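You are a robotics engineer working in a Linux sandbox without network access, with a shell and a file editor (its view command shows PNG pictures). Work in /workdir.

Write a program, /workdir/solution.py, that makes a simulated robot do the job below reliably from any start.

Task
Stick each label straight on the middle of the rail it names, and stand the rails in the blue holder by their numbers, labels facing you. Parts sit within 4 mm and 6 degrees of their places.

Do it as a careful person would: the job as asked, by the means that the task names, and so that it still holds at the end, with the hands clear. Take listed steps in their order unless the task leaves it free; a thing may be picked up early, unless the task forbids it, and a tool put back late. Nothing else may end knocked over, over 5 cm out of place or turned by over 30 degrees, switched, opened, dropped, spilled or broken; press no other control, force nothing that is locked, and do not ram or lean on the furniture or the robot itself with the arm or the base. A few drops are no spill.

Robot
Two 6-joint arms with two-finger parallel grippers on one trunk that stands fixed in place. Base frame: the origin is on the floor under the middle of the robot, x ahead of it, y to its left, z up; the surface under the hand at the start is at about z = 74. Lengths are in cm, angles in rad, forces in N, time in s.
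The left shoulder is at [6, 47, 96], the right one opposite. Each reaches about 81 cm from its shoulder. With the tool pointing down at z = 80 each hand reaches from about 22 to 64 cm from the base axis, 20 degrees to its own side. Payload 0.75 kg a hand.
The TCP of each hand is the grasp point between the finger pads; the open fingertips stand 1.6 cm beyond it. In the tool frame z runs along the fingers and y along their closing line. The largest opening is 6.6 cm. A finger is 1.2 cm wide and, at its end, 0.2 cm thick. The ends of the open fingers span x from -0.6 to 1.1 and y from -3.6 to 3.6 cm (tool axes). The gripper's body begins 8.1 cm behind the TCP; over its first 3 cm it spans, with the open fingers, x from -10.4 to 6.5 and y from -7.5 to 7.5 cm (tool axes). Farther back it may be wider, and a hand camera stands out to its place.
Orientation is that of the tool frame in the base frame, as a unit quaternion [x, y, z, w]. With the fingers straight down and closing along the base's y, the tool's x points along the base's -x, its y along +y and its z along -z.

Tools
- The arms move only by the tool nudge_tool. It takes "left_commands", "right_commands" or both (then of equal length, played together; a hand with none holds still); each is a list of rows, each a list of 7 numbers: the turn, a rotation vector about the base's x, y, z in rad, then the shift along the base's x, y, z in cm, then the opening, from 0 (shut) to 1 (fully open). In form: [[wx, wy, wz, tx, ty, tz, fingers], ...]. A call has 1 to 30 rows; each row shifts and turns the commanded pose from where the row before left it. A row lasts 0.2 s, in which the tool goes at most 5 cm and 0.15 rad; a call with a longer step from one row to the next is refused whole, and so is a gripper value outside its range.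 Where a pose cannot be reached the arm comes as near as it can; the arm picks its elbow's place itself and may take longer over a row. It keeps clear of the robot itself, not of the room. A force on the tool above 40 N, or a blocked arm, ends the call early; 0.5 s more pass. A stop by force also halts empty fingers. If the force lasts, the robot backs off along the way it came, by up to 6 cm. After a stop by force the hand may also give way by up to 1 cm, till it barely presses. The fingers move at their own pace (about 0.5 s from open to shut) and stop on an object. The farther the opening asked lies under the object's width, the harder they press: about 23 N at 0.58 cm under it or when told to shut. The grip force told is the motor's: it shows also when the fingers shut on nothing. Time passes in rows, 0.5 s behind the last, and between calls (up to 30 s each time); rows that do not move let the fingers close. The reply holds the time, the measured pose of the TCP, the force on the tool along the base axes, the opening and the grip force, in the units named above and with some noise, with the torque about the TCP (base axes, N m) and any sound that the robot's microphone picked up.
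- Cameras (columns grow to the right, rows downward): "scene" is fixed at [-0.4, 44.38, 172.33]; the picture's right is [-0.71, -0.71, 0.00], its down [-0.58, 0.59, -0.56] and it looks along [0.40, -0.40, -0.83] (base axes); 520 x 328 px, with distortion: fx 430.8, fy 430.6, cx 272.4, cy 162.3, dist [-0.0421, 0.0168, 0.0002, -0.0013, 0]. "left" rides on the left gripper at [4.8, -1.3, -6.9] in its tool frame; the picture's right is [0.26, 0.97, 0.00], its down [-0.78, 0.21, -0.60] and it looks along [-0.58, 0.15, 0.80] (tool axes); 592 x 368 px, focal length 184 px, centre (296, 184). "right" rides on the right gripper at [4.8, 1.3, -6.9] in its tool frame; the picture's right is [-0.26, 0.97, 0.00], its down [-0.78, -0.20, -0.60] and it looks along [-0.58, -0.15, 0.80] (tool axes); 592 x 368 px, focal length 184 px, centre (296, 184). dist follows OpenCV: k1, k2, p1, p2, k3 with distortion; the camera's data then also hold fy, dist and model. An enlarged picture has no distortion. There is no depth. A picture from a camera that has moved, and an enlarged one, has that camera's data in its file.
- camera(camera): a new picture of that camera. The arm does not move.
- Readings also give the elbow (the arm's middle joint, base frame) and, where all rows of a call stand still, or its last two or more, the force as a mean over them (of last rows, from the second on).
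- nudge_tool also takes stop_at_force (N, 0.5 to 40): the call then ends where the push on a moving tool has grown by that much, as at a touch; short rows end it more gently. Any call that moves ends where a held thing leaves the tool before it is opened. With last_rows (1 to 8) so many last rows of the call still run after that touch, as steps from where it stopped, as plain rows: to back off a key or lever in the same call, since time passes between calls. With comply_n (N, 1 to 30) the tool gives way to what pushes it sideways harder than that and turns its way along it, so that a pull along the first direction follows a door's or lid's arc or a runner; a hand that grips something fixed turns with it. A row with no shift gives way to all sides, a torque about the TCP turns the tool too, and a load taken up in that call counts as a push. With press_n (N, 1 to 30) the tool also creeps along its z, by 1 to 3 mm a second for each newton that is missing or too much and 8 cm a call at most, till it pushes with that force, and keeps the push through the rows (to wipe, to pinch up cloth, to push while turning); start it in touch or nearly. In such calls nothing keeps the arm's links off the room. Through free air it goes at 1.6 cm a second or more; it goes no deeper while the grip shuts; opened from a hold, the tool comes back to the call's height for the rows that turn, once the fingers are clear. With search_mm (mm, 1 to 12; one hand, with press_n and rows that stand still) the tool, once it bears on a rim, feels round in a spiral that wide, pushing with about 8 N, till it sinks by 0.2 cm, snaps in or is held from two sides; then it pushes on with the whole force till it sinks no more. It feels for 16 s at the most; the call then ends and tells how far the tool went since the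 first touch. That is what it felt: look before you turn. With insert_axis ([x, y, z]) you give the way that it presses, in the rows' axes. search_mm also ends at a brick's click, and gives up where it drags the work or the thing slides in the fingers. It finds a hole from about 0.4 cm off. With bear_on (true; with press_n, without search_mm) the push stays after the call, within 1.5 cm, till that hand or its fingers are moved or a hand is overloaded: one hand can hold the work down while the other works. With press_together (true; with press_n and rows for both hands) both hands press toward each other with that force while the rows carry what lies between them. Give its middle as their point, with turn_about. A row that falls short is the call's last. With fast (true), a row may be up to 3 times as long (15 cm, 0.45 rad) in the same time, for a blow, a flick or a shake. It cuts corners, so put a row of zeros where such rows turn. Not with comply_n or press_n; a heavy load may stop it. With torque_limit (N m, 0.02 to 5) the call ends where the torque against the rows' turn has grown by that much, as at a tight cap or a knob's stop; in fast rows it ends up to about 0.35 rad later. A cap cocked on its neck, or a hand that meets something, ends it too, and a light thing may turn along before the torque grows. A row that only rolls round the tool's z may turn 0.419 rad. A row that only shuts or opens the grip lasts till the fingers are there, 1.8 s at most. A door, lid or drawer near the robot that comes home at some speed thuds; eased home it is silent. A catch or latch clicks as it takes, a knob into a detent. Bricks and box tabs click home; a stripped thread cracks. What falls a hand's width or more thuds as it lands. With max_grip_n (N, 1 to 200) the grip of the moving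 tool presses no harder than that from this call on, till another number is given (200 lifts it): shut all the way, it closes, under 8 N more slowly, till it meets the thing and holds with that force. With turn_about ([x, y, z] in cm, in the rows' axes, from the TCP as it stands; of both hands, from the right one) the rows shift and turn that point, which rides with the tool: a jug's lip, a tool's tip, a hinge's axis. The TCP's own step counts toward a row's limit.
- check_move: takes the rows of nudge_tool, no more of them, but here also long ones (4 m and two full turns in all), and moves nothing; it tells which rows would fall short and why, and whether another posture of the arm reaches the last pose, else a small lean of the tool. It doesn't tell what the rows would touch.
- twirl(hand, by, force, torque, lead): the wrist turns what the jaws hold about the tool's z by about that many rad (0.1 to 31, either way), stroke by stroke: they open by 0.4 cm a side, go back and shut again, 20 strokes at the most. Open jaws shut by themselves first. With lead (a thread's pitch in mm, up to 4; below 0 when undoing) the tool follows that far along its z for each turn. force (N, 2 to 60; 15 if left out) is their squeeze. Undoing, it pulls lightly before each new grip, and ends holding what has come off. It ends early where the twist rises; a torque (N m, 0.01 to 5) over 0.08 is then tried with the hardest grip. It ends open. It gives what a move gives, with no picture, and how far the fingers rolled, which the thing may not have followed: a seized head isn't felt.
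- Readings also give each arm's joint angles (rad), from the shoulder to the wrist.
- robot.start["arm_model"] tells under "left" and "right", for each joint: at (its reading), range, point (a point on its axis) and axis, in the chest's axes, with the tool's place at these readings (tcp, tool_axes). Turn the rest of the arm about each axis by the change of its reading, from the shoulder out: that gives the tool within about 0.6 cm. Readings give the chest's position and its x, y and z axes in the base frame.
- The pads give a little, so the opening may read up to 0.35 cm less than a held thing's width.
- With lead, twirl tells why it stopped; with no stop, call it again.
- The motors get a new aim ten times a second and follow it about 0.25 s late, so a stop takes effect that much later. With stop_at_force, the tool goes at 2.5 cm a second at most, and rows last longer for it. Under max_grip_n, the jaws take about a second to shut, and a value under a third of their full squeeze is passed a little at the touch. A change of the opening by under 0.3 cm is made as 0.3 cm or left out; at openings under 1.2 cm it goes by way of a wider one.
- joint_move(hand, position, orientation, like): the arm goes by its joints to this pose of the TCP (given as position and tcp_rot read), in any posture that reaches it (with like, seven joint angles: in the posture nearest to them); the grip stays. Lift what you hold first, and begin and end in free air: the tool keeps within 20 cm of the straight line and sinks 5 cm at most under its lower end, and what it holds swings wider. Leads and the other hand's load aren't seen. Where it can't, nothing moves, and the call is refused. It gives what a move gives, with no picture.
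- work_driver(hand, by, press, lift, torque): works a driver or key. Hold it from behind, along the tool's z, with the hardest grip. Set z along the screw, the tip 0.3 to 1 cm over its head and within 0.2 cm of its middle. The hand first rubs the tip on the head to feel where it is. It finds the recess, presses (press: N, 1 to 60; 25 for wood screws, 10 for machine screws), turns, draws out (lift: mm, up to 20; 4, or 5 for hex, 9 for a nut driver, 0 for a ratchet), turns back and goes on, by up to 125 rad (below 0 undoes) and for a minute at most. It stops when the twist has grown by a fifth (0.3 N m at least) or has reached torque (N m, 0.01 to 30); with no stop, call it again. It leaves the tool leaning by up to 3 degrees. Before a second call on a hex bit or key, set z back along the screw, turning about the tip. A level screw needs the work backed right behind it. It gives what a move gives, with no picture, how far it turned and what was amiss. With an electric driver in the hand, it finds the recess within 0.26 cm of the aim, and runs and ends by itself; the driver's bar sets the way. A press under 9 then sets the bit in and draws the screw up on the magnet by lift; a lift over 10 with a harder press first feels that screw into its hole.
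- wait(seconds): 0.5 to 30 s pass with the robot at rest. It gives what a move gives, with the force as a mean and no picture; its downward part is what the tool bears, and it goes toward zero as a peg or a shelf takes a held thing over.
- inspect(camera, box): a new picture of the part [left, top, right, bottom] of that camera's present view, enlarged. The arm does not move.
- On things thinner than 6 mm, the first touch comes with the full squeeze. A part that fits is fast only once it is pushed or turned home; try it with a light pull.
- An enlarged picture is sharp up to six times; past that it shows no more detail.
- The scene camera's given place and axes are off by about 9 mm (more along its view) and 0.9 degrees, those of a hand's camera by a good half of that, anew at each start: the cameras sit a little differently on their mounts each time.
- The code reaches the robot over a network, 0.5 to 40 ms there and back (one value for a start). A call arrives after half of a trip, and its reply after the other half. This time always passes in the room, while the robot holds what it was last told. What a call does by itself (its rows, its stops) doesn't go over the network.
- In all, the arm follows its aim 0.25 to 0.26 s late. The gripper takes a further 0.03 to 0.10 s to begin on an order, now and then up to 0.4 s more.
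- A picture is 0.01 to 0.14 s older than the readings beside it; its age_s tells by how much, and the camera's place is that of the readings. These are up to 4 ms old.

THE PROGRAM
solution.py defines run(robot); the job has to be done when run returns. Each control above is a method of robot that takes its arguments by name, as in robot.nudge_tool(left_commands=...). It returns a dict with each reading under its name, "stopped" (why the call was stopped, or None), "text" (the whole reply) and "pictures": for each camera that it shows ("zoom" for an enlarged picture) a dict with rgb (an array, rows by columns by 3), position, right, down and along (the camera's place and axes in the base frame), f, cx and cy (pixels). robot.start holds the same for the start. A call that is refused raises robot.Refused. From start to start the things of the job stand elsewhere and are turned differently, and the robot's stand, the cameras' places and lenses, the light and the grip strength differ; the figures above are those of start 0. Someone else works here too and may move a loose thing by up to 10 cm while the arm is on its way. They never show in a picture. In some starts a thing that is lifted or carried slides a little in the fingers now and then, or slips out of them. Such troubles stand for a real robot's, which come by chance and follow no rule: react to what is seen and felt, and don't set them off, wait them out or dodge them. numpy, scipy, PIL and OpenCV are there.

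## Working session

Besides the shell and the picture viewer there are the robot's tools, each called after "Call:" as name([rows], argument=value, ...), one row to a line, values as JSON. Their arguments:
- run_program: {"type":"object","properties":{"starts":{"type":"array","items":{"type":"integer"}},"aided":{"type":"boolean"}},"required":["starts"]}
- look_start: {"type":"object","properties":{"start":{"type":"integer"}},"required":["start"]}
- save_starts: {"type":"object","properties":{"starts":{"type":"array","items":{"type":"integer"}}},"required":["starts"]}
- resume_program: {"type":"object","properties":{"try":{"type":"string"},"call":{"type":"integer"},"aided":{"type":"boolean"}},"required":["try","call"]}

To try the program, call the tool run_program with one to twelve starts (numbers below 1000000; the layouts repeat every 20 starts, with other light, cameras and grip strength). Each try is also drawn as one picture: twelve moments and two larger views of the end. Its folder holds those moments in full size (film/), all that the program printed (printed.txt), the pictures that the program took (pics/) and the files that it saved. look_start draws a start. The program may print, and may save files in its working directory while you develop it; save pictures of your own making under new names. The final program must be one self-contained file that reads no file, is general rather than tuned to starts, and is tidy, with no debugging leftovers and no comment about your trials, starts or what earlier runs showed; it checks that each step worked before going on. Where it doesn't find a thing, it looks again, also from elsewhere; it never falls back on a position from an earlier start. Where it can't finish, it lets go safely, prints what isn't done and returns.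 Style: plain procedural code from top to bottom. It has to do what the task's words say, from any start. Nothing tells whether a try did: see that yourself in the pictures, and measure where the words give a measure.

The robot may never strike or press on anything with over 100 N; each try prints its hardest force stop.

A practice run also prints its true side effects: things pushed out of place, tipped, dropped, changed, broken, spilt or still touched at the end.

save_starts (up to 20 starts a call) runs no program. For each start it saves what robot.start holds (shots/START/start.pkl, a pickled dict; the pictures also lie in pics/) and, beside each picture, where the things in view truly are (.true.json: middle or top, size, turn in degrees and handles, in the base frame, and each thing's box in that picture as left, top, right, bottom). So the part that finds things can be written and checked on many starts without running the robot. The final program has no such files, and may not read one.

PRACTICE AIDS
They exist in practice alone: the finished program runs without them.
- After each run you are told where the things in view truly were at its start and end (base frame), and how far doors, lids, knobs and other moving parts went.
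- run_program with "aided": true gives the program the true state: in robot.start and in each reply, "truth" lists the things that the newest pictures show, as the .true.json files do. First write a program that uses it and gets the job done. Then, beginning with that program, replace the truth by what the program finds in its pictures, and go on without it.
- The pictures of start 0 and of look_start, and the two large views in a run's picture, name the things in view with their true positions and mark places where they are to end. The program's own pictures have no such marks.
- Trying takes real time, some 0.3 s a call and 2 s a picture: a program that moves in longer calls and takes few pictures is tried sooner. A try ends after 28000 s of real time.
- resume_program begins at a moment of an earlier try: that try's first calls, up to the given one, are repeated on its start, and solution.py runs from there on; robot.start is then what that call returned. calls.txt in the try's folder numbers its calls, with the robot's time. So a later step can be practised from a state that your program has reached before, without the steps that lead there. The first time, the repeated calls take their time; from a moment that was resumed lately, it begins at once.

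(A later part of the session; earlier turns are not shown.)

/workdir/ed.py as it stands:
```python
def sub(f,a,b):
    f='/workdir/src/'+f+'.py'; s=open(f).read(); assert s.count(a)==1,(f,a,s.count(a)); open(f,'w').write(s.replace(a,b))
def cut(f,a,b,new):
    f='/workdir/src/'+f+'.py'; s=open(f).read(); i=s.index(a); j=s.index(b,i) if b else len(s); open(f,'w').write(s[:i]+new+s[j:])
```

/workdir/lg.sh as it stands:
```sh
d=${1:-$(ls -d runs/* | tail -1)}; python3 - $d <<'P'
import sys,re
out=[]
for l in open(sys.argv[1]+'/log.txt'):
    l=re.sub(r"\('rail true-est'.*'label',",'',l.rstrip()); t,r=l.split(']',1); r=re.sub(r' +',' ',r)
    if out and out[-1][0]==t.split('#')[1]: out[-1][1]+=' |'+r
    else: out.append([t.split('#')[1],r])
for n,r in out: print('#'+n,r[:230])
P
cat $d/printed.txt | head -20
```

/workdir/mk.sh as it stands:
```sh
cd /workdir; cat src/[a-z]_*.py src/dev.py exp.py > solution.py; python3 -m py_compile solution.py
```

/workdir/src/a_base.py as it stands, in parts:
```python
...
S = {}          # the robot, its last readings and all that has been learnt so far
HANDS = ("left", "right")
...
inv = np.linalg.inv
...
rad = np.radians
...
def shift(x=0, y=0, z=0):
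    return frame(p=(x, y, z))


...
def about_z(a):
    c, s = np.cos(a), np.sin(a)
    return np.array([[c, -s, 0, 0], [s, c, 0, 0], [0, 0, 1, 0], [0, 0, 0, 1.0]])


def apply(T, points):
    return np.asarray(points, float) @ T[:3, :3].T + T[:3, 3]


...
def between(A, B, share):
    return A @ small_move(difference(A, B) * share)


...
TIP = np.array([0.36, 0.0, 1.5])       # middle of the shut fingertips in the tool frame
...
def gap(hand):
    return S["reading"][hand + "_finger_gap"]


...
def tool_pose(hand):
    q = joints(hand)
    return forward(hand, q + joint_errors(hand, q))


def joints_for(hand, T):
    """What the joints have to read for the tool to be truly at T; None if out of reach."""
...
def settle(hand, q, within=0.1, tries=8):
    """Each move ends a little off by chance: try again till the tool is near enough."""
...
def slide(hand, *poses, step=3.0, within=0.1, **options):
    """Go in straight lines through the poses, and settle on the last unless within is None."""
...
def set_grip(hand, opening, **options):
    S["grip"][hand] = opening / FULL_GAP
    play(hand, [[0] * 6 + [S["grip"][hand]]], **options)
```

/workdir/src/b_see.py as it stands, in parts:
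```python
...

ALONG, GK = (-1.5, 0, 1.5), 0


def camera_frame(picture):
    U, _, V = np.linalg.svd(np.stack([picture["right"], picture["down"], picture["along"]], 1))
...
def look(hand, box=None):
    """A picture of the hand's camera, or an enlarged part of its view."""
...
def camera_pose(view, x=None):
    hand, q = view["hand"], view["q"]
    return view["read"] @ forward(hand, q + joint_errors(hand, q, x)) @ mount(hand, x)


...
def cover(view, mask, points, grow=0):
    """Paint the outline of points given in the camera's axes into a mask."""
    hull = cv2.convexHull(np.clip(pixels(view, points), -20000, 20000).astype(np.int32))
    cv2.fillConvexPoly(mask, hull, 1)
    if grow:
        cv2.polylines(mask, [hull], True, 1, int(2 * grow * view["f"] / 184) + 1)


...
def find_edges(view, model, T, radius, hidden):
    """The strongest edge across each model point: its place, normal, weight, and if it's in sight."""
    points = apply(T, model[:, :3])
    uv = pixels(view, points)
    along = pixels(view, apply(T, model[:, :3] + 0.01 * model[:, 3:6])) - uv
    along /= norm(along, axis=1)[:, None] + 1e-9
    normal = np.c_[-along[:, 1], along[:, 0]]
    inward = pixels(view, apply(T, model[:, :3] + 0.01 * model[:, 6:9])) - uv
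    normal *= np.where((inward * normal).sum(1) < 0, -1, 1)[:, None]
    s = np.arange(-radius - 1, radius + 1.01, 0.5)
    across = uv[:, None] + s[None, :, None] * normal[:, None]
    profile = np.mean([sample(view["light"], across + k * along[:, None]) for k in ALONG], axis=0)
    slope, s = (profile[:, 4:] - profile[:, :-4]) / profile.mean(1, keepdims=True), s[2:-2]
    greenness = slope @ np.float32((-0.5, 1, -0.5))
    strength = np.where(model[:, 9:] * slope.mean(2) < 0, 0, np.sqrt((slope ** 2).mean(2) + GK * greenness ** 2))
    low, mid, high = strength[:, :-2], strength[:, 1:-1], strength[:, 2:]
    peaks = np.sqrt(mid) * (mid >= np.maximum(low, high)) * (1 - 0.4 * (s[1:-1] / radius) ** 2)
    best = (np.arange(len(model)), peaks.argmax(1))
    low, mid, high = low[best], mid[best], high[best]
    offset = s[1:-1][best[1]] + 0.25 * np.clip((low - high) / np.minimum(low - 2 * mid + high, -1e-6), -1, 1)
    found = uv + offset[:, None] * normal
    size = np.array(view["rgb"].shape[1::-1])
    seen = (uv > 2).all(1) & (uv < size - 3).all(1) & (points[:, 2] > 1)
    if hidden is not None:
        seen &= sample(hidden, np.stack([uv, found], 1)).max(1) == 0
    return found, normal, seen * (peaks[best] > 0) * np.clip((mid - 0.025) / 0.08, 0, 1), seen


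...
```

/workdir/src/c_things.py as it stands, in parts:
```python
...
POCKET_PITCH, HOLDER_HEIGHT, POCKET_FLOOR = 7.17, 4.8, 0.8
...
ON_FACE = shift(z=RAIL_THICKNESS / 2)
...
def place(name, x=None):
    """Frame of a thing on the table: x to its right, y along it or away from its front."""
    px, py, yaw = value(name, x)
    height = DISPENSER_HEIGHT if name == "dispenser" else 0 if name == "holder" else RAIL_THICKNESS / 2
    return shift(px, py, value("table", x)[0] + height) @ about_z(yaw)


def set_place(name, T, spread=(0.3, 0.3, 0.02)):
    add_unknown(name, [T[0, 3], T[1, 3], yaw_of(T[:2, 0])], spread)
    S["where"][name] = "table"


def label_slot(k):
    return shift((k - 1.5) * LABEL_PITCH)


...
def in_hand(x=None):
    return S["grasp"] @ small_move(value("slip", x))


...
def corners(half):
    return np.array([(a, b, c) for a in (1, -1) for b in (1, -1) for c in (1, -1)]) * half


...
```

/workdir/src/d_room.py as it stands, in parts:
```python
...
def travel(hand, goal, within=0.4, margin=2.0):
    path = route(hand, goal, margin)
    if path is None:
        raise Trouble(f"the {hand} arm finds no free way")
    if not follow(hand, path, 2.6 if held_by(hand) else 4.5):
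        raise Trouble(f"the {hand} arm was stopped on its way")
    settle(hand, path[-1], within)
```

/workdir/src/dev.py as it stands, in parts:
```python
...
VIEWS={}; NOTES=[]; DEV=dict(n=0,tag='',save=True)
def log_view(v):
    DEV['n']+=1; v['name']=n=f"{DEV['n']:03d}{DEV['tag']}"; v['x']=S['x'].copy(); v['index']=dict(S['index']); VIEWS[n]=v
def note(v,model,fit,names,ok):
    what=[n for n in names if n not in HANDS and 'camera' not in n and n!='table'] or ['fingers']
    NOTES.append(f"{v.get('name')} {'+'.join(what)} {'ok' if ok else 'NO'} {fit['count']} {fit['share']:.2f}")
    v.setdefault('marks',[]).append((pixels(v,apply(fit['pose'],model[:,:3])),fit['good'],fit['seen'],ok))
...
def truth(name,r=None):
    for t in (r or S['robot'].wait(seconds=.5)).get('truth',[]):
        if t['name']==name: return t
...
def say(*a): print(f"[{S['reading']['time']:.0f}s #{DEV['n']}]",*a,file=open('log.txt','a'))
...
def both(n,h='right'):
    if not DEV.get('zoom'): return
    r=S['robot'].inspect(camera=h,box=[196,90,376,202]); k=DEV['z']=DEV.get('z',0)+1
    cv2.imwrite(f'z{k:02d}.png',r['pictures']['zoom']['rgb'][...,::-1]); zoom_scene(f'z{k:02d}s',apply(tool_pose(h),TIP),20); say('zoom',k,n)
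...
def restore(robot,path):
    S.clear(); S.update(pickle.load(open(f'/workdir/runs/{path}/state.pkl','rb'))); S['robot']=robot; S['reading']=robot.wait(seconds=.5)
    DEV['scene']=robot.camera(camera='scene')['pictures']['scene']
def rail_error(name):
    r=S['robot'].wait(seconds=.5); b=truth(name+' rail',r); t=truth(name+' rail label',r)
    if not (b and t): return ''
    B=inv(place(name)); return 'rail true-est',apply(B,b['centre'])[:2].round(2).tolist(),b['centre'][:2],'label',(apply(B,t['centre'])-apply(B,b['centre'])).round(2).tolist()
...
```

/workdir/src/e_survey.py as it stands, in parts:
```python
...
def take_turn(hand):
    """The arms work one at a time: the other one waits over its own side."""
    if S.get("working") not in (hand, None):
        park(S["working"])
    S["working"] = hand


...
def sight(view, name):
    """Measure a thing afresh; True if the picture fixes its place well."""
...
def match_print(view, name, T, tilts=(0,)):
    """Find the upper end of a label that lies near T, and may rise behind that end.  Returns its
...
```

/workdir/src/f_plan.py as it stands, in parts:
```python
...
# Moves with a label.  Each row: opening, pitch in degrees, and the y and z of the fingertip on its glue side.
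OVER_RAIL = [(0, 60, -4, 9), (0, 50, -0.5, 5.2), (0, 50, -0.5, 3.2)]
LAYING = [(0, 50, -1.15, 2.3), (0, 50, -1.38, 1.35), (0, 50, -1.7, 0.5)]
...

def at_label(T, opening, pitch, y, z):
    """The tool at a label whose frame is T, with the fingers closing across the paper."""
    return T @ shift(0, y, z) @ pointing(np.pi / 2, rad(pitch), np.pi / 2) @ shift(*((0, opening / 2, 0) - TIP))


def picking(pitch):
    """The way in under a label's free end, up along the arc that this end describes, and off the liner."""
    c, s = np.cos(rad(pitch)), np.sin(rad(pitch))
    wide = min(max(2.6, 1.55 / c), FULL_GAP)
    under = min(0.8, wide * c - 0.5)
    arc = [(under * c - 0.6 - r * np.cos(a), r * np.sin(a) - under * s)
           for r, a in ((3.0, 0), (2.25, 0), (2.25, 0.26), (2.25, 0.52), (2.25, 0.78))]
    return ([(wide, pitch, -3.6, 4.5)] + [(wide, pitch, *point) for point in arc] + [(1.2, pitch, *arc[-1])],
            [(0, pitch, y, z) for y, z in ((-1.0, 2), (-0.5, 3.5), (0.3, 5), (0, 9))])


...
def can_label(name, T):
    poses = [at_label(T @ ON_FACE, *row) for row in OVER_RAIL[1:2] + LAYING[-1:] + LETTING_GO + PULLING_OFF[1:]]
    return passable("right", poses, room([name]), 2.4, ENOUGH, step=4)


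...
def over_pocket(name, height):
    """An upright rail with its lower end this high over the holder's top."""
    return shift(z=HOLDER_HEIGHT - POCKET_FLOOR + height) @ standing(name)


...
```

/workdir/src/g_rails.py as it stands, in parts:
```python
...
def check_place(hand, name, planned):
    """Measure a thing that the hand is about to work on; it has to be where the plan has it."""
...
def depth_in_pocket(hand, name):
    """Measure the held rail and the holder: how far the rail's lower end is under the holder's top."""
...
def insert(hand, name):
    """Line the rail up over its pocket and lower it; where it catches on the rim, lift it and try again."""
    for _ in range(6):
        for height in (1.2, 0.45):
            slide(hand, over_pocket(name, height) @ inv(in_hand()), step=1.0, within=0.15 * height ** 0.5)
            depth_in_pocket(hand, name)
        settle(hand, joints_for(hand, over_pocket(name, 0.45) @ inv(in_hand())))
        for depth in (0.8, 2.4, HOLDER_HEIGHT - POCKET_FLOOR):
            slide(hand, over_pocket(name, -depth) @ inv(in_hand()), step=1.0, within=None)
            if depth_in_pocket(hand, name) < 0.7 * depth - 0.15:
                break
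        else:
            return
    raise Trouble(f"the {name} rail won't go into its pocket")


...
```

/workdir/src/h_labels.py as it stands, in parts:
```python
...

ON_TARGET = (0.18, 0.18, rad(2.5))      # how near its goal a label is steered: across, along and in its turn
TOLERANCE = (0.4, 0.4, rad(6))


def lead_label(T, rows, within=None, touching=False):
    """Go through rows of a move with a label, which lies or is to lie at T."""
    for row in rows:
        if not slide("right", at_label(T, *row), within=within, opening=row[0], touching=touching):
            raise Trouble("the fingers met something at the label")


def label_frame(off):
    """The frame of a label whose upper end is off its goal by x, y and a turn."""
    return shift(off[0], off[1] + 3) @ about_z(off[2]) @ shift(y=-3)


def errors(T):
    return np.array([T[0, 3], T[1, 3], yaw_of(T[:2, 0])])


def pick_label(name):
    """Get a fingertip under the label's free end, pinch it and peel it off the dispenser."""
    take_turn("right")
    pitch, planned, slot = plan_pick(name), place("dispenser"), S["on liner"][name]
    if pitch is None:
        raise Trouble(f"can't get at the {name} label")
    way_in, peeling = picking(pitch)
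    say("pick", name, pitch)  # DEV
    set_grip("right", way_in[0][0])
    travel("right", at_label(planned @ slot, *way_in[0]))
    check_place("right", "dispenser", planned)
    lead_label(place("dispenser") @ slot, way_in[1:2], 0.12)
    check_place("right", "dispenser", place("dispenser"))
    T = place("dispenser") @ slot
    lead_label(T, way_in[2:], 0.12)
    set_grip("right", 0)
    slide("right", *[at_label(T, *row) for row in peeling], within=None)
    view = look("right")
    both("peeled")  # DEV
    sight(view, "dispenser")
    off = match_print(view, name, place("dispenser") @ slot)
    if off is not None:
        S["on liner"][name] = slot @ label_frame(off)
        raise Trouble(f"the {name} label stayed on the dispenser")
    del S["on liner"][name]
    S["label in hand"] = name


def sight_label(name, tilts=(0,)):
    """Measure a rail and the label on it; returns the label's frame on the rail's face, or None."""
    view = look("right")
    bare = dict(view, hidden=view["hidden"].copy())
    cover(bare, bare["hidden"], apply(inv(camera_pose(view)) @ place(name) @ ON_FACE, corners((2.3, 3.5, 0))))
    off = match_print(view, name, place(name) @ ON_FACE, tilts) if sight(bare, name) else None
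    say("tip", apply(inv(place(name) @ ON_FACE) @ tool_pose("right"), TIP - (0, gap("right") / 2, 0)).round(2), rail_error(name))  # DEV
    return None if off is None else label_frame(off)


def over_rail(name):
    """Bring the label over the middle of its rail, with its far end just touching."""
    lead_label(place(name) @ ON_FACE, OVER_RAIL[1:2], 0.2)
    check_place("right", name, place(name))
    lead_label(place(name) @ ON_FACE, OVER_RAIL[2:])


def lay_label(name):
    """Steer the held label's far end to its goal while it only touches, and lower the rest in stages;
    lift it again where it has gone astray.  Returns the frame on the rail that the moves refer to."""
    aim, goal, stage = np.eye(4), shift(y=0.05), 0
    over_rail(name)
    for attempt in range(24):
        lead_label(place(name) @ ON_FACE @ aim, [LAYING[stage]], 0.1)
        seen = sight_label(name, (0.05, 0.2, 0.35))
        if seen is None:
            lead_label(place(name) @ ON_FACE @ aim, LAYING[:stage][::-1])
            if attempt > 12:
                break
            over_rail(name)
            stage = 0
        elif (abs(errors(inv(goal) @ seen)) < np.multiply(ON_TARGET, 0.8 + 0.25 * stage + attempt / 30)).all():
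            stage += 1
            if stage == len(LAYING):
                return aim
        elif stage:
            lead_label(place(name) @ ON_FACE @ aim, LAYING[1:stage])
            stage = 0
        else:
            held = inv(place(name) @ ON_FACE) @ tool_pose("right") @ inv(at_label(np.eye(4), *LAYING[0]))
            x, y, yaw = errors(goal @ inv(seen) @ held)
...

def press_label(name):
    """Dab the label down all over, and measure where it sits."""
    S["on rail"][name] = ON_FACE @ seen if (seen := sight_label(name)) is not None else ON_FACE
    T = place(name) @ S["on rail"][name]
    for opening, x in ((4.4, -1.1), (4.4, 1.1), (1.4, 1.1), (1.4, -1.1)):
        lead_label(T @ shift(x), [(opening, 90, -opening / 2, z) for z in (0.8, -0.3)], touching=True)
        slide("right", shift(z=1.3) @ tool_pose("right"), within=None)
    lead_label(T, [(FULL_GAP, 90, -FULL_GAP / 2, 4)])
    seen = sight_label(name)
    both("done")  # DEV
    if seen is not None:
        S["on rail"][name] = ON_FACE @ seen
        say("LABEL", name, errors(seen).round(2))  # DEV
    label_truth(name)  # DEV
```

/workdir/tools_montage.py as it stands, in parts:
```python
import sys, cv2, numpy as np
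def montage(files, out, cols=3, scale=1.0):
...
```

```bash
cd /workdir && bash lg.sh runs/036_start42 | grep -A7 "pick walnut" | cut -c1-200 | head -12; python3 tools_montage.py v/m1.png 2 1 runs/036_start42/13{3,4,6,7}.jpg; bash lg.sh runs/036_start42 | grep -A14 "pick white" | cut -c1-170
```

```text
#131  check walnut [0.02 0.26 0.01] | short {65: 0} | pick walnut 65
#132  check dispenser [ 0.01 0.06 -0. ]
#133  check dispenser [ 0.03 -0. -0. ]
#134  match walnut [-0.13 1.08] [0.3 0. ] 0.98 | SETBACK the walnut label stayed on the dispenser | reading None [6.6, 0.0] | truth [[32.8, -24.1, 74.9], 1.0, 0] | short {65: 0} | pick walnut 65
#135  check dispenser [0.07 0. 0. ]
#136  check dispenser [ 0.04 -0. 0. ]
#137  match walnut [1.47 0.36] [15.4 0. ] 0.22
#138  check walnut [-0.04 -0.06 0. ]
#139  check walnut [-0.01 -0.03 -0. ]
#140  match walnut [-0.08 -0.33] [-0.3 23. ] 0.98 | tip [ 0. -1.18 2.3 ] [-0.1, 0.2, 2.6])
#141  match walnut [0.05 0.16] [-0.2 21.6] 0.98 | tip [ 0.16 -0.83 2.24] [0.01, 0.7, 2.6])
#87  check white [-0.05 0.09 0.01] | short {70: 0} | pick white 70
#88  check dispenser [-0.06 0.04 -0. ]
#89  check dispenser [ 0.01 0.01 -0. ]
#90  match white [ 1.18 -0.39] [12.4 0. ] 0.1
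#91  check white [-0.33 0.07 0.01]
#92  check white [-0.03 -0.06 -0. ]
#93  match white [0.27 0.4 ] [-0.3 12.1] 0.97 | tip [ 0.03 -1.2 2.27] [0.12, 0.8, 2.4])
#94  match white [-0.08 0.05] [-0.4 13.7] 0.97 | tip [-0.28 -1.51 2.33] [-0.19, 0.4, 2.4])
#95  match white [-0.08 0.08] [-0.3 3.3] 0.97 | tip [-0.28 -1.8 1.36] [-0.19, 0.3, 1.9])
#96  match white [0.28 0.33] [ 2.4 21.4] 0.55 | tip [-0.22 -2.01 0.73] [-0.11, -0.5, 2.4])
#97  check white [ 0.72 -0.7 0. ]
#98  match white [-0.11 0.07] [-0.1 13.3] 0.97 | tip [-0.2 -1.52 2.34] [-0.09, 0.5, 2.4])
#99  match white [-0.19 0.1 ] [0.1 4.4] 0.97 | tip [-0.18 -1.73 1.32] [-0.29, 0.31, 1.9])
#100  match white [0.59 1.29] [-1.7 -7.8] 0.57 | tip [-0.24 -2.13 0.47] [-0.11, -0.2, 2.1])
#101  check white [0.98 0.56 0.04]
```

View /workdir/v/m1.png

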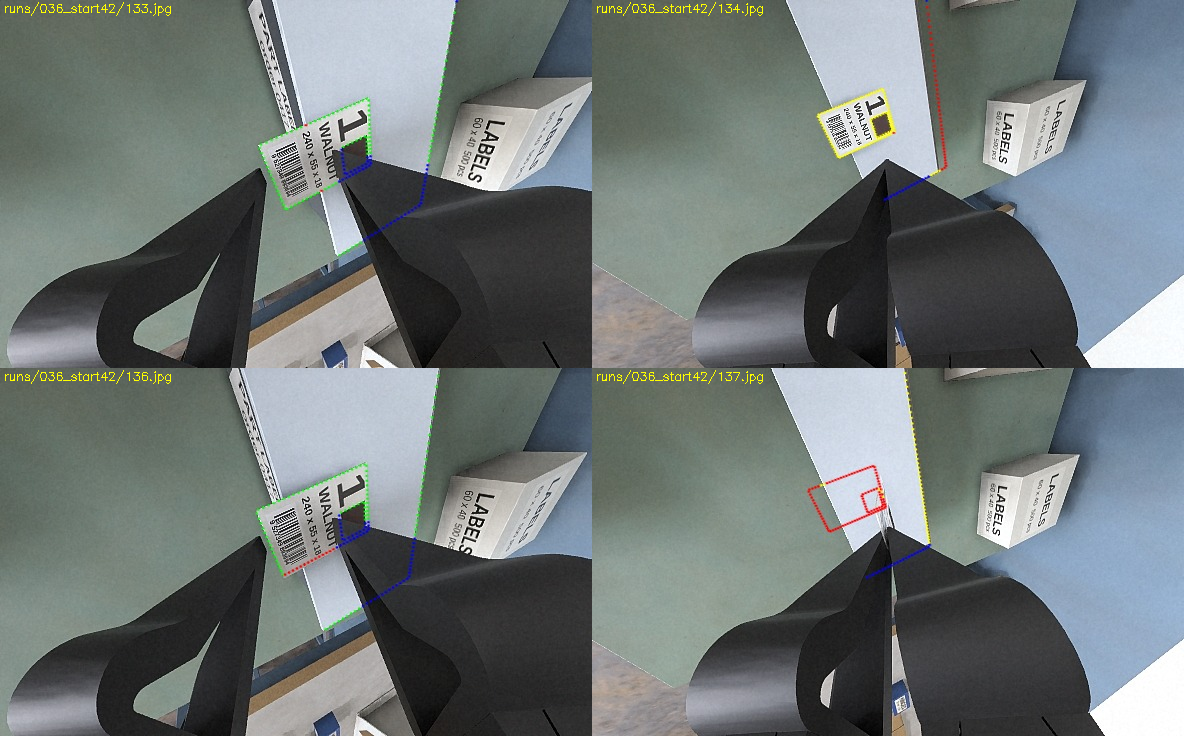

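```bash
cd /workdir && python3 tools_montage.py v/m1.png 2 1 runs/036_start42/09{5,6}.jpg runs/036_start42/100.jpg runs/035_start41/096.jpg; bash lg.sh runs/036_start42 | grep -A24 "pick white" | tail -10 | cut -c1-170
```

```text
#102  match white [-0.37 0.09] [ 0. 12.1] 0.97 | tip [-0.34 -1.5 2.27] [-0.37, 0.52, 2.4])
#103  match white [-0.05 -0.03] [ 0.1 12.5] 0.97 | tip [ 0.01 -1.55 2.22] [-0.08, 0.41, 2.4])
#104  match white [-0.04 -0.01] [-0.2 4. ] 0.97 | tip [-0.02 -1.76 1.35] [-0.08, 0.31, 1.9])
#105  match white [0.8 0.83] [-2.5 0.4] 0.55 | tip [-0.13 -1.99 0.75] [-0.03, -0.5, 2.4])
#106  check white [1.09 0.47 0.04]
#107  match white [-0.03 -0.1 ] [ 0. 15.2] 0.97 | tip [ 0.06 -1.49 2.29] [-0.06, 0.41, 2.4])
#108  match white [-0.11 -0.08] [0. 4.8] 0.97 | tip [-0.1 -1.79 1.37] [-0.08, 0.21, 1.9])
#109  match white [-0.13 -0.1 ] [ 0.1 -0. ] 0.97 | tip [-0.08 -1.87 0.72] [-0.08, 0.21, 1.7]) | aim [ 0.03 -0.4 -0. ]
#110  match white [-0.12 -0.1 ] [ 0.1 -0.4] 0.96 | tip [ 0.06 -3.11 0.09] [-0.11, -0.09, 0.9])
#111  match white [-0.14 -0.13] [ 0.3 -0.3] 0.95 | tip [ 0.05 -3.56 -0.02] [-0.12, -0.19, 0.9])
```

View /workdir/v/m1.png

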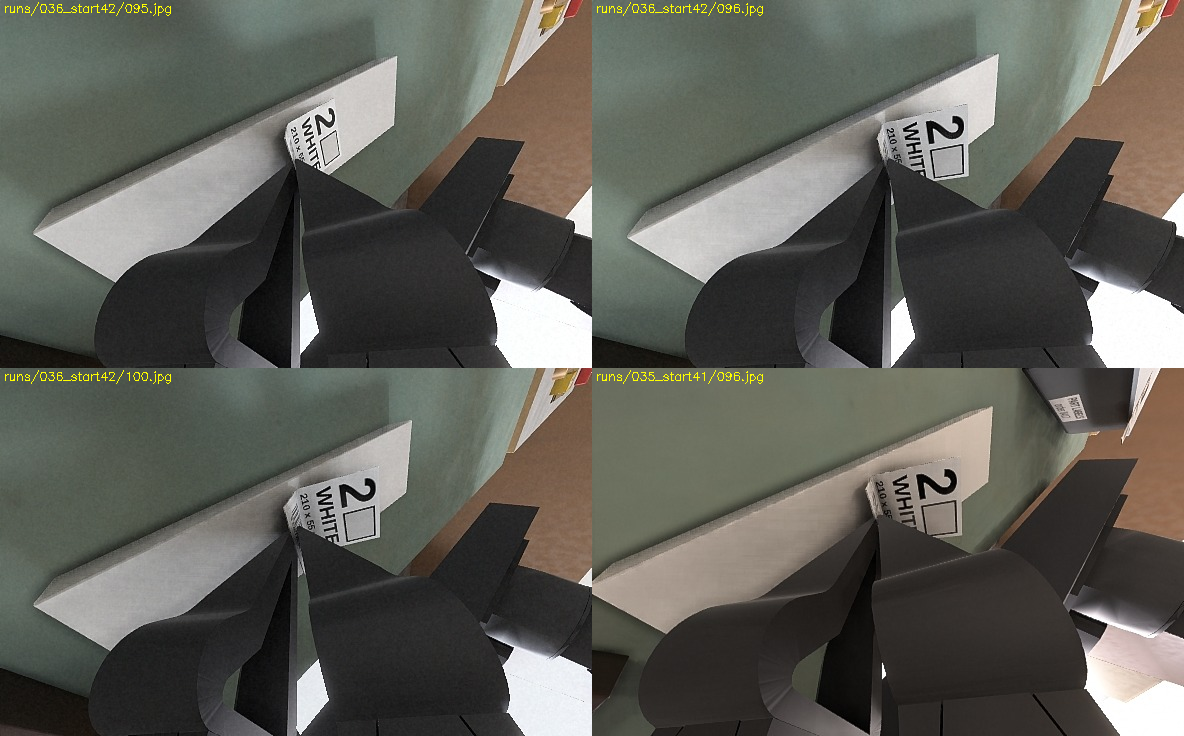

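```bash
cd /workdir && python3 - <<'E'
from ed import *
sub('b_see','ALONG, GK = (-1.5, 0, 1.5), 0\n\n\n','')
sub('b_see','for k in ALONG]','for k in (-3, -1.5, 0, 1.5, 3)]')
sub('b_see','GK * greenness','1.5 * greenness')
cut('f_plan','OVER_RAIL = ','\n\ndef at_label','''OVER_RAIL = [(0, 60, -4, 9), (0, 50, 0.3, 5.4), (0, 50, 0.3, 4)]
LAYING = [(0, 50, z * z / 8 - 2.3, z) for z in (3.3, 2.9, 2.5, 2.2, 1.9, 1.65, 1.4, 1.15, 0.9)]
LETTING_GO = [(2.0, 50, -2.96, 0.26), (2.4, 68, -3.15, 0.25), (2.8, 85, -3.35, 0.25), (3.2, 100, -3.5, 0.6)]
PULLING_OFF = [(3.2, 100, -3.5, 0.25), (4.4, 100, -4.7, 0.5), (4.4, 100, -4.7, 3)]
PK = dict(under=0.55, r=2.3, R=2.3, top=0.78)
''')
cut('f_plan','    wide = min(','    return ([(wide','''    wide = min(max(2.8, 0.4 * round(1.55 / c / 0.4)), 6.4)
    under = min(PK['under'], wide * c - 0.5)
    rises = np.linspace(0, 2.25 * np.sin(PK['top']), 4)
    ends = [(-3.6, 0)] + [(PK['R'] - np.sqrt(PK['R'] ** 2 - z * z) - 0.6 - PK['r'], z) for z in rises]
    arc = [(y + under * c, z - under * s) for y, z in ends]
''')
sub('f_plan','def picking(pitch)','''def in_steps(rows):
    """The move from the first row through the others, in steps so small that the arm keeps to it."""
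    steps = []
    for a, b in zip(rows, rows[1:]):
        count = int(max(np.abs(np.subtract(b, a)) / (0.41, 6.1, 0.31, 0.31))) + 1
        steps += [(0.4 * round(opening / 0.4), *rest) for opening, *rest in np.linspace(a, b, count + 1)[1:]]
    return steps


def picking(pitch)''')
sub('f_plan','OVER_RAIL[1:2] + LAYING[-1:] + LETTING_GO + PULLING_OFF[1:]]','OVER_RAIL[1:2] + LETTING_GO + PULLING_OFF[1:]]')
sub('h_labels','lead_label(T, way_in[2:], 0.12)','lead_label(T, in_steps(way_in[1:]))')
cut('h_labels','def sight_label','def press_label','''def sight_label(name, tilts=(0,)):
    """Measure a rail and the label on it; returns the label's frame on the rail's face and how
    steeply it rises behind its upper end, or None twice."""
    view = look("right")
    bare = dict(view, hidden=view["hidden"].copy())
    cover(bare, bare["hidden"], apply(inv(camera_pose(view)) @ place(name) @ ON_FACE, corners((2.3, 3.5, 0))))
    off = match_print(view, name, place(name) @ ON_FACE, tilts) if sight(bare, name) else None
    view["marks"] = bare.get("marks", [])  # DEV
    say("tip", apply(inv(place(name) @ ON_FACE) @ tool_pose("right"), TIP - (0, gap("right") / 2, 0)).round(2), rail_error(name))  # DEV
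    return (None, None) if off is None else (label_frame(off), off[3])


def lay_label(name):
    """Lower the held label step by step.  While only its far edge touches it still slides, and is steered
    to the rail's middle.  Returns the frame on the rail that the moves refer to."""
    aim, k = shift(y=0.3), 0
    for attempt in range(30):
        lead_label(place(name) @ ON_FACE @ aim, [LAYING[k]])
        seen, tilt = sight_label(name, (0.05, 0.25, 0.45, 0.65))
        worst = 0 if seen is None else max(abs(errors(seen)) / TOLERANCE)
        if seen is not None and (tilt > SLIDING_TILT or k == 0):
            aim = between(np.eye(4), inv(seen), 0.8) @ aim
            k += worst < 0.4 + 4 * max(tilt - 2 * SLIDING_TILT, 0) + attempt / 50
        else:
            k += 1 if worst < 0.8 or attempt > 18 else -1
        if k == len(LAYING):
            break
    lead_label(place(name) @ ON_FACE @ aim, LAYING[k:])
    return aim


def stick_label(name):
    """Lay the held label on its rail, pin it with the front finger and draw the other one off its glue."""
    planned = place(name)
    take_turn("right")
    travel("right", at_label(planned @ ON_FACE, *OVER_RAIL[0]))
    check_place("right", name, planned)
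    lead_label(place(name) @ ON_FACE, OVER_RAIL[1:2], 0.15)
    check_place("right", name, place(name))
    lead_label(place(name) @ ON_FACE, OVER_RAIL[2:])
    aim = lay_label(name)
    say("aim", errors(aim).round(2))  # DEV
    set_grip("right", LETTING_GO[0][0])
    S["label in hand"], S["on rail"][name] = None, ON_FACE
    for k in range(len(LETTING_GO) - 1):
        sight_label(name, (0, 0.1))
        lead_label(place(name) @ ON_FACE @ aim, in_steps(LETTING_GO[k:k + 2]))
    sight_label(name, (0, 0.1))  # DEV
    T = place(name) @ ON_FACE @ aim
    lead_label(T, PULLING_OFF[:-1], touching=True)
    lead_label(T, PULLING_OFF[-1:])


''')
sub('h_labels','''    S["on rail"][name] = ON_FACE @ seen if (seen := sight_label(name)) is not None else ON_FACE
''','''    seen, _ = sight_label(name)
    S["on rail"][name] = ON_FACE if seen is None else ON_FACE @ seen
''')
sub('h_labels','''    seen = sight_label(name)
    both("done")  # DEV
''','''    seen, _ = sight_label(name)
''')
sub('h_labels','''    both("peeled")  # DEV
''','''    depth_truth(name)  # DEV
''')
sub('h_labels','''ON_TARGET = (0.18, 0.18, rad(2.5))      # how near its goal a label is steered: across, along and in its turn
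TOLERANCE = (0.4, 0.4, rad(6))
''','''TOLERANCE = (0.4, 0.4, rad(6))      # of a label's place: across, along and in its turn
SLIDING_TILT = rad(7)               # a label that lies flatter than this has begun to stick
''')
sub('g_rails','''    for _ in range(6):
        for height in (1.2, 0.45):
            slide(hand, over_pocket(name, height) @ inv(in_hand()), step=1.0, within=0.15 * height ** 0.5)
            depth_in_pocket(hand, name)
        settle(hand, joints_for(hand, over_pocket(name, 0.45) @ inv(in_hand())))
        for depth in (0.8, 2.4, HOLDER_HEIGHT - POCKET_FLOOR):
            slide(hand, over_pocket(name, -depth) @ inv(in_hand()), step=1.0, within=None)
''','''    for x, z in ((0, 0), (0, 0), (0, 1), (0, -1), (1, 0), (-1, 0), (1, 1), (-1, -1), (1, -1), (-1, 1)):
        aside = shift(0.45 * x, 0, 0.4 * z)
        for height in (1.2, 0.7):
            slide(hand, over_pocket(name, height) @ aside @ inv(in_hand()), step=1.0, within=0.12 * height)
            depth_in_pocket(hand, name)
        for height in (0.45, 0.2, -0.05):
            slide(hand, over_pocket(name, height) @ aside @ inv(in_hand()), within=None)
        for depth in (0.9, 2.4, HOLDER_HEIGHT - POCKET_FLOOR):
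            slide(hand, over_pocket(name, -depth) @ aside @ inv(in_hand()), step=1.0, within=None)
''')
sub('g_rails','where it catches on the rim, lift it and try again."""','where it catches on the rim, lift it and try\n    again a little aside."""')
sub('dev','''v['index']=dict(S['index']); VIEWS[n]=v
''','''v['index']=dict(S['index']); VIEWS[n]=v
    if DEV['n']>30:
        for k in list(VIEWS)[:-3]: VIEWS[k].pop('light',0); VIEWS[k].pop('kinds',0)
''')
open('src/dev.py','a').write('''def depth_truth(name):
    t=truth(name+' rail label')
    if t: say('depth',(3-(apply(inv(tool_pose('right')),t['centre'])-TIP)[2]).round(2),(apply(inv(tool_pose('right')),t['centre'])-TIP)[:2].round(2))
''')
E
cat > exp.py <<'E'
def run(robot):
    restore(robot,'036_start46'); h='right'
    S['on liner']={n:label_slot(k) for n,k in {'white':0,'grey':1,'walnut':2,'oak':3}.items()}; S['on rail']={}
    for n,(x,y,a) in dict(walnut=(36.2,4.9,0),white=(36.4,28.5,29),oak=(37.9,14.4,8),grey=(29.2,-8.7,-1)).items(): set_place(n,shift(x,y)@about_z(rad(a-90)))
    for hh in HANDS: S['grip'][hh]=1; S['lead'][hh]=np.zeros(6)
    S['working']='right'
    for k,(n,pk) in enumerate(zip(S['on liner'].copy(),[dict(under=.55,r=2.3,R=2.3),dict(under=.55,r=2.3,R=3.5),dict(under=.55,r=2.3,R=3.5,top=.55),dict(under=.8,r=2.3,R=5,top=.78)])):
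        PK.update(pk); say(PK)
        try: pick_label(n)
        except Trouble as t: say(t); continue
        T=shift(26+4.5*(k%2),-20-7*(k//2),74.2)@about_z(np.pi)@shift(z=.3)
        T=shift(28+5*(k%2),-18-7*(k//2),74.3)@about_z(np.pi)
        travel(h,at_label(T,*OVER_RAIL[0])); lead_label(T,OVER_RAIL[1:]+LAYING[::4]); set_grip(h,2); lead_label(T,LETTING_GO[1:]); lead_label(T,PULLING_OFF,touching=True); S['label in hand']=None
E
bash mk.sh; grep -n "camera" runs/036_start46/calls.txt | sed -n '12,14p'; grep -c . runs/036_start46/calls.txt; grep -E "camera|inspect" runs/036_start46/calls.txt | sed -n '21p'
```

```text
52:52 83.5 s camera
55:55 92.1 s camera
60:60 107.1 s camera
690
55 92.1 s camera
```

Call:
resume_program(try="036_start46", call=55, aided=true)

```text
start 46: the program ran to its end; ended at 283 s after 162 calls; force stops 0; side effects: none; picture: runs/039_start46/film.png
truly, at the start (base frame, cm): walnut rail middle [36.2, 4.9, 74.9], turned -90.0 degrees; walnut rail label middle [29.7, -52.8, 81.6], turned -85.0 degrees; white rail middle [36.4, 28.5, 74.9], turned -61.0 degrees; white rail label middle [28.6, -40.8, 81.6], turned -85.0 degrees; oak rail middle [37.9, 14.4, 74.9], turned -82.0 degrees; oak rail label middle [30.2, -58.8, 81.6], turned -85.0 degrees; grey rail middle [29.2, -8.7, 74.9], turned -91.0 degrees; grey rail label middle [29.1, -46.8, 81.6], turned -85.0 degrees
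truly, at the end (base frame, cm): walnut rail middle [36.2, 4.9, 74.9], turned -90.0 degrees; walnut rail label middle [30.6, -52.6, 81.7], turned -85.0 degrees; white rail middle [36.4, 28.5, 74.9], turned -61.0 degrees; white rail label middle [27.3, -17.9, 74.0], turned 178.0 degrees; oak rail middle [37.9, 14.4, 74.9], turned -82.0 degrees; oak rail label middle [32.8, -24.8, 74.0], turned 177.0 degrees; grey rail middle [29.2, -8.7, 74.9], turned -91.0 degrees; grey rail label middle [32.9, -18.4, 74.0], turned -180.0 degrees; part label dispenser middle [33.4, -49.5, 77.7], turned -85.0 degrees; labelling leaflet middle [64.7, -21.0, 87.3], turned -89.0 degrees
```

```bash
cd /workdir; bash lg.sh
```

```text
#0  {'under': 0.55, 'r': 2.3, 'R': 2.3, 'top': 0.78} | short {70: 0} | pick white 70
#1  check dispenser [ 0. 0.12 -0. ]
#2  check dispenser [ 0.02 0.07 -0. ]
#3  depth 0.59 [-0.5 -0.09] | match white [1.39 0.06] [-4.9 0. ] 0.15 | {'under': 0.55, 'r': 2.3, 'R': 3.5, 'top': 0.78} | short {70: 0} | pick grey 70
#4  check dispenser [-0.03 -0.06 0. ]
#5  check dispenser [ 0.07 0.09 -0. ]
#6  depth 0.33 [-0.43 -0.23] | match grey [1.43 1.08] [3.5 0. ] 0.22 | {'under': 0.55, 'r': 2.3, 'R': 3.5, 'top': 0.55} | short {65: 0} | pick walnut 65
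#7  check dispenser [-0.13 -0.02 0. ]
#8  check dispenser [ 0.09 0.01 -0. ]
#9  depth -5.5 [-0.38 -2.81] | match walnut [-0.13 1.07] [-0.1 0. ] 0.98 | the walnut label stayed on the dispenser | {'under': 0.8, 'r': 2.3, 'R': 5, 'top': 0.78} | short {65: 0} | pick oak 65
#10  check dispenser [-0.04 0.1 -0. ]
#11  check dispenser [ 0.03 0.05 -0. ]
#12  depth 1.0 [-0.34 -0.3 ] | match oak [1. 1.12] [1.9 0. ] 0.16
```

```bash
cd /workdir && cat > exp.py <<'E'
def run(robot):
    restore(robot,'036_start46'); h='right'
    S['on liner']={n:label_slot(k) for n,k in {'white':0,'grey':1,'walnut':2,'oak':3}.items()}; S['on rail']={}
    for n,(x,y,a) in dict(walnut=(36.2,4.9,0),white=(36.4,28.5,29),oak=(37.9,14.4,8),grey=(29.2,-8.7,-1)).items(): set_place(n,shift(x,y)@about_z(rad(a-90)))
    for hh in HANDS: S['grip'][hh]=1; S['lead'][hh]=np.zeros(6)
    S['working']='right'; j=[0]
    def snap(T,n):
        r=robot.inspect(camera=h,box=[226,100,386,220]); cv2.imwrite(f'z{j[0]:02d}.png',r['pictures']['zoom']['rgb'][...,::-1]); j[0]+=1
        t=truth(n+' rail label',r); d=truth('part label dispenser',r)
        c=apply(inv(T),np.array(t['centre'])-d['centre']+apply(place('dispenser'),(0,4.15,-3.85))) if d else 0
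        say(j[0]-1,'gap',gap(h),'tip',apply(inv(T)@tool_pose(h),TIP-(0,gap(h)/2,0)).round(2),'label',np.round(c,2),t['foot_top_z'])
    for k,(name,pk) in enumerate((('walnut',dict(under=.55,r=2.3,R=3.5,top=.55)),('oak',dict(under=.55,r=2.3,R=2.3,top=.78)))):
        PK.update(pk); slot=S['on liner'][name]; way_in,peeling=picking(65)
        set_grip(h,way_in[0][0]); travel(h,at_label(place('dispenser')@slot,*way_in[0])); check_place(h,'dispenser',place('dispenser'))
        lead_label(place('dispenser')@slot,way_in[1:2],.12); check_place(h,'dispenser',place('dispenser')); T=place('dispenser')@slot
        lead_label(T,in_steps(way_in[1:3])); snap(T,name)
        lead_label(T,in_steps(way_in[2:-1])); snap(T,name)
        st=in_steps(way_in[-2:]); lead_label(T,st[:-2]); snap(T,name); lead_label(T,st[-2:]); snap(T,name)
        set_grip(h,0); snap(T,name)
        lead_label(T,peeling[:1]); snap(T,name)
        lead_label(T,peeling[1:])
E
bash mk.sh
```

```text
(no output)
```

Call:
resume_program(try="036_start46", call=55, aided=true)

```text
start 46: the program ran to its end; ended at 155 s after 71 calls; force stops 0; side effects: lb label oak is still touched; picture: runs/040_start46/film.png
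truly, at the start (base frame, cm): walnut rail middle [36.2, 4.9, 74.9], turned -90.0 degrees; walnut rail label middle [29.7, -52.8, 81.6], turned -85.0 degrees; white rail middle [36.4, 28.5, 74.9], turned -61.0 degrees; white rail label middle [28.6, -40.8, 81.6], turned -85.0 degrees; oak rail middle [37.9, 14.4, 74.9], turned -82.0 degrees; oak rail label middle [30.2, -58.8, 81.6], turned -85.0 degrees; grey rail middle [29.2, -8.7, 74.9], turned -91.0 degrees; grey rail label middle [29.1, -46.8, 81.6], turned -85.0 degrees
truly, at the end (base frame, cm): walnut rail middle [36.2, 4.9, 74.9], turned -90.0 degrees; walnut rail label middle [27.5, -57.7, 74.1], turned -13.0 degrees; white rail middle [36.4, 28.5, 74.9], turned -61.0 degrees; white rail label middle [28.6, -40.8, 81.5], turned -85.0 degrees; oak rail middle [37.9, 14.4, 74.9], turned -82.0 degrees; oak rail label middle [31.3, -58.6, 88.3], turned -84.0 degrees; grey rail middle [29.2, -8.7, 74.9], turned -91.0 degrees; grey rail label middle [29.1, -46.8, 81.5], turned -85.0 degrees; part label dispenser middle [33.5, -49.4, 77.7], turned -85.0 degrees
```

```bash
cd /workdir && d=$(ls -d runs/* | tail -1); cut -d']' -f2- $d/log.txt | tr -s ' '; cat $d/printed.txt; python3 tools_montage.py v/m1.png 6 0.42 $d/z*.png
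```

```text
 check dispenser [-0.04 0.18 -0. ]
 check dispenser [ 0.04 0.03 -0. ]
 0 gap 3.6 tip [-0.18 -2.83 -0.79] label [0.04 0.05 0.05] [81.5, 81.6]
 1 gap 3.6 tip [ 0.08 -2.45 0.77] label [0.05 0.15 0.65] [81.5, 82.8]
 2 gap 2.0 tip [ 0.05 -2.31 0.76] label [0.06 0.25 0.65] [81.5, 82.8]
 3 gap 1.21 tip [ 0.02 -2.55 0.56] label [0.05 0.15 0.55] [81.5, 82.6]
 4 gap 0.0 tip [ 0.07 -1.86 0.89] label [0.05 0.15 0.65] [81.3, 83.2]
 5 gap 0.0 tip [-0.01 -1.05 1.98] label [0.12 0.95 1.35] [81.5, 84.3]
 check dispenser [-0.06 0. 0. ]
 check dispenser [ 0.02 0.06 -0. ]
 6 gap 3.6 tip [ 0.12 -2.73 -0.54] label [ 0.05 -0. -0.05] [81.5, 81.6]
 7 gap 3.6 tip [-0.17 -2.14 1.03] label [-0.02 0.3 0.75] [81.5, 83.1]
 8 gap 2.02 tip [ 0.05 -2.05 1.13] label [-0.01 0.4 0.75] [81.5, 83.2]
 9 gap 1.21 tip [ 0.06 -2.12 1. ] label [-0.02 0.3 0.75] [81.5, 83.1]
 10 gap 0.02 tip [ 0.06 -1.55 1.26] label [0.01 0.6 0.95] [81.5, 83.4]
 11 gap 0.02 tip [-0.03 -1.21 2.01] label [-0.07 0.81 1.25] [81.5, 84.2]
```

View /workdir/v/m1.png

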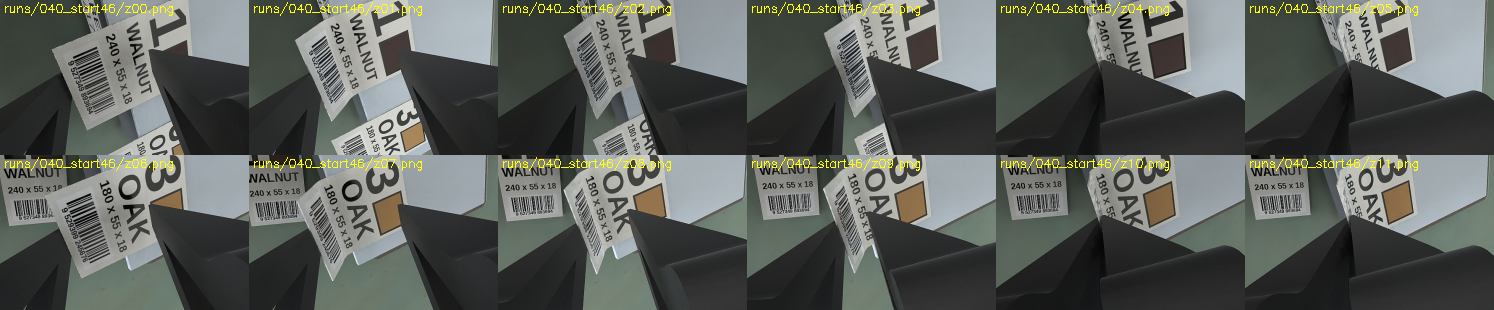

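```bash
cd /workdir; ls; ls src; wc -l src/*.py; cat exp_job.py; cat mk.sh
```

```text
__pycache__
an1.py
an10.py
an11.py
an12.py
an13.py
an14.py
an15.py
an16.py
an17.py
an18.py
an19.py
an2.py
an20.py
an21.py
an22.py
an23.py
an24.py
an25.py
an26.py
an27.py
an28.py
an29.py
an3.py
an4.py
an5.py
an6.py
an7.py
an8.py
an9.py
cal17.pkl
ed.py
exp.py
exp_job.py
fing.pkl
fitfk.py
last.sh
lg.sh
lib0.py
mk.sh
obs.pkl
off.py
pics
runs
shots
sm.py
sm2.py
solution.py
src
src_old
src_old2
start0
tools_montage.py
v
vis0.py
a_base.py
b_see.py
c_things.py
d_room.py
dev.py
e_survey.py
f_plan.py
g_rails.py
h_labels.py
i_job.py
  309 src/a_base.py
  189 src/b_see.py
  274 src/c_things.py
  136 src/d_room.py
   61 src/dev.py
  200 src/e_survey.py
  178 src/f_plan.py
  123 src/g_rails.py
  119 src/h_labels.py
   98 src/i_job.py
 1687 total
job=run
def run(robot):
    try: job(robot)
    finally: dump()
cd /workdir; cat src/[a-z]_*.py src/dev.py exp.py > solution.py; python3 -m py_compile solution.py
```

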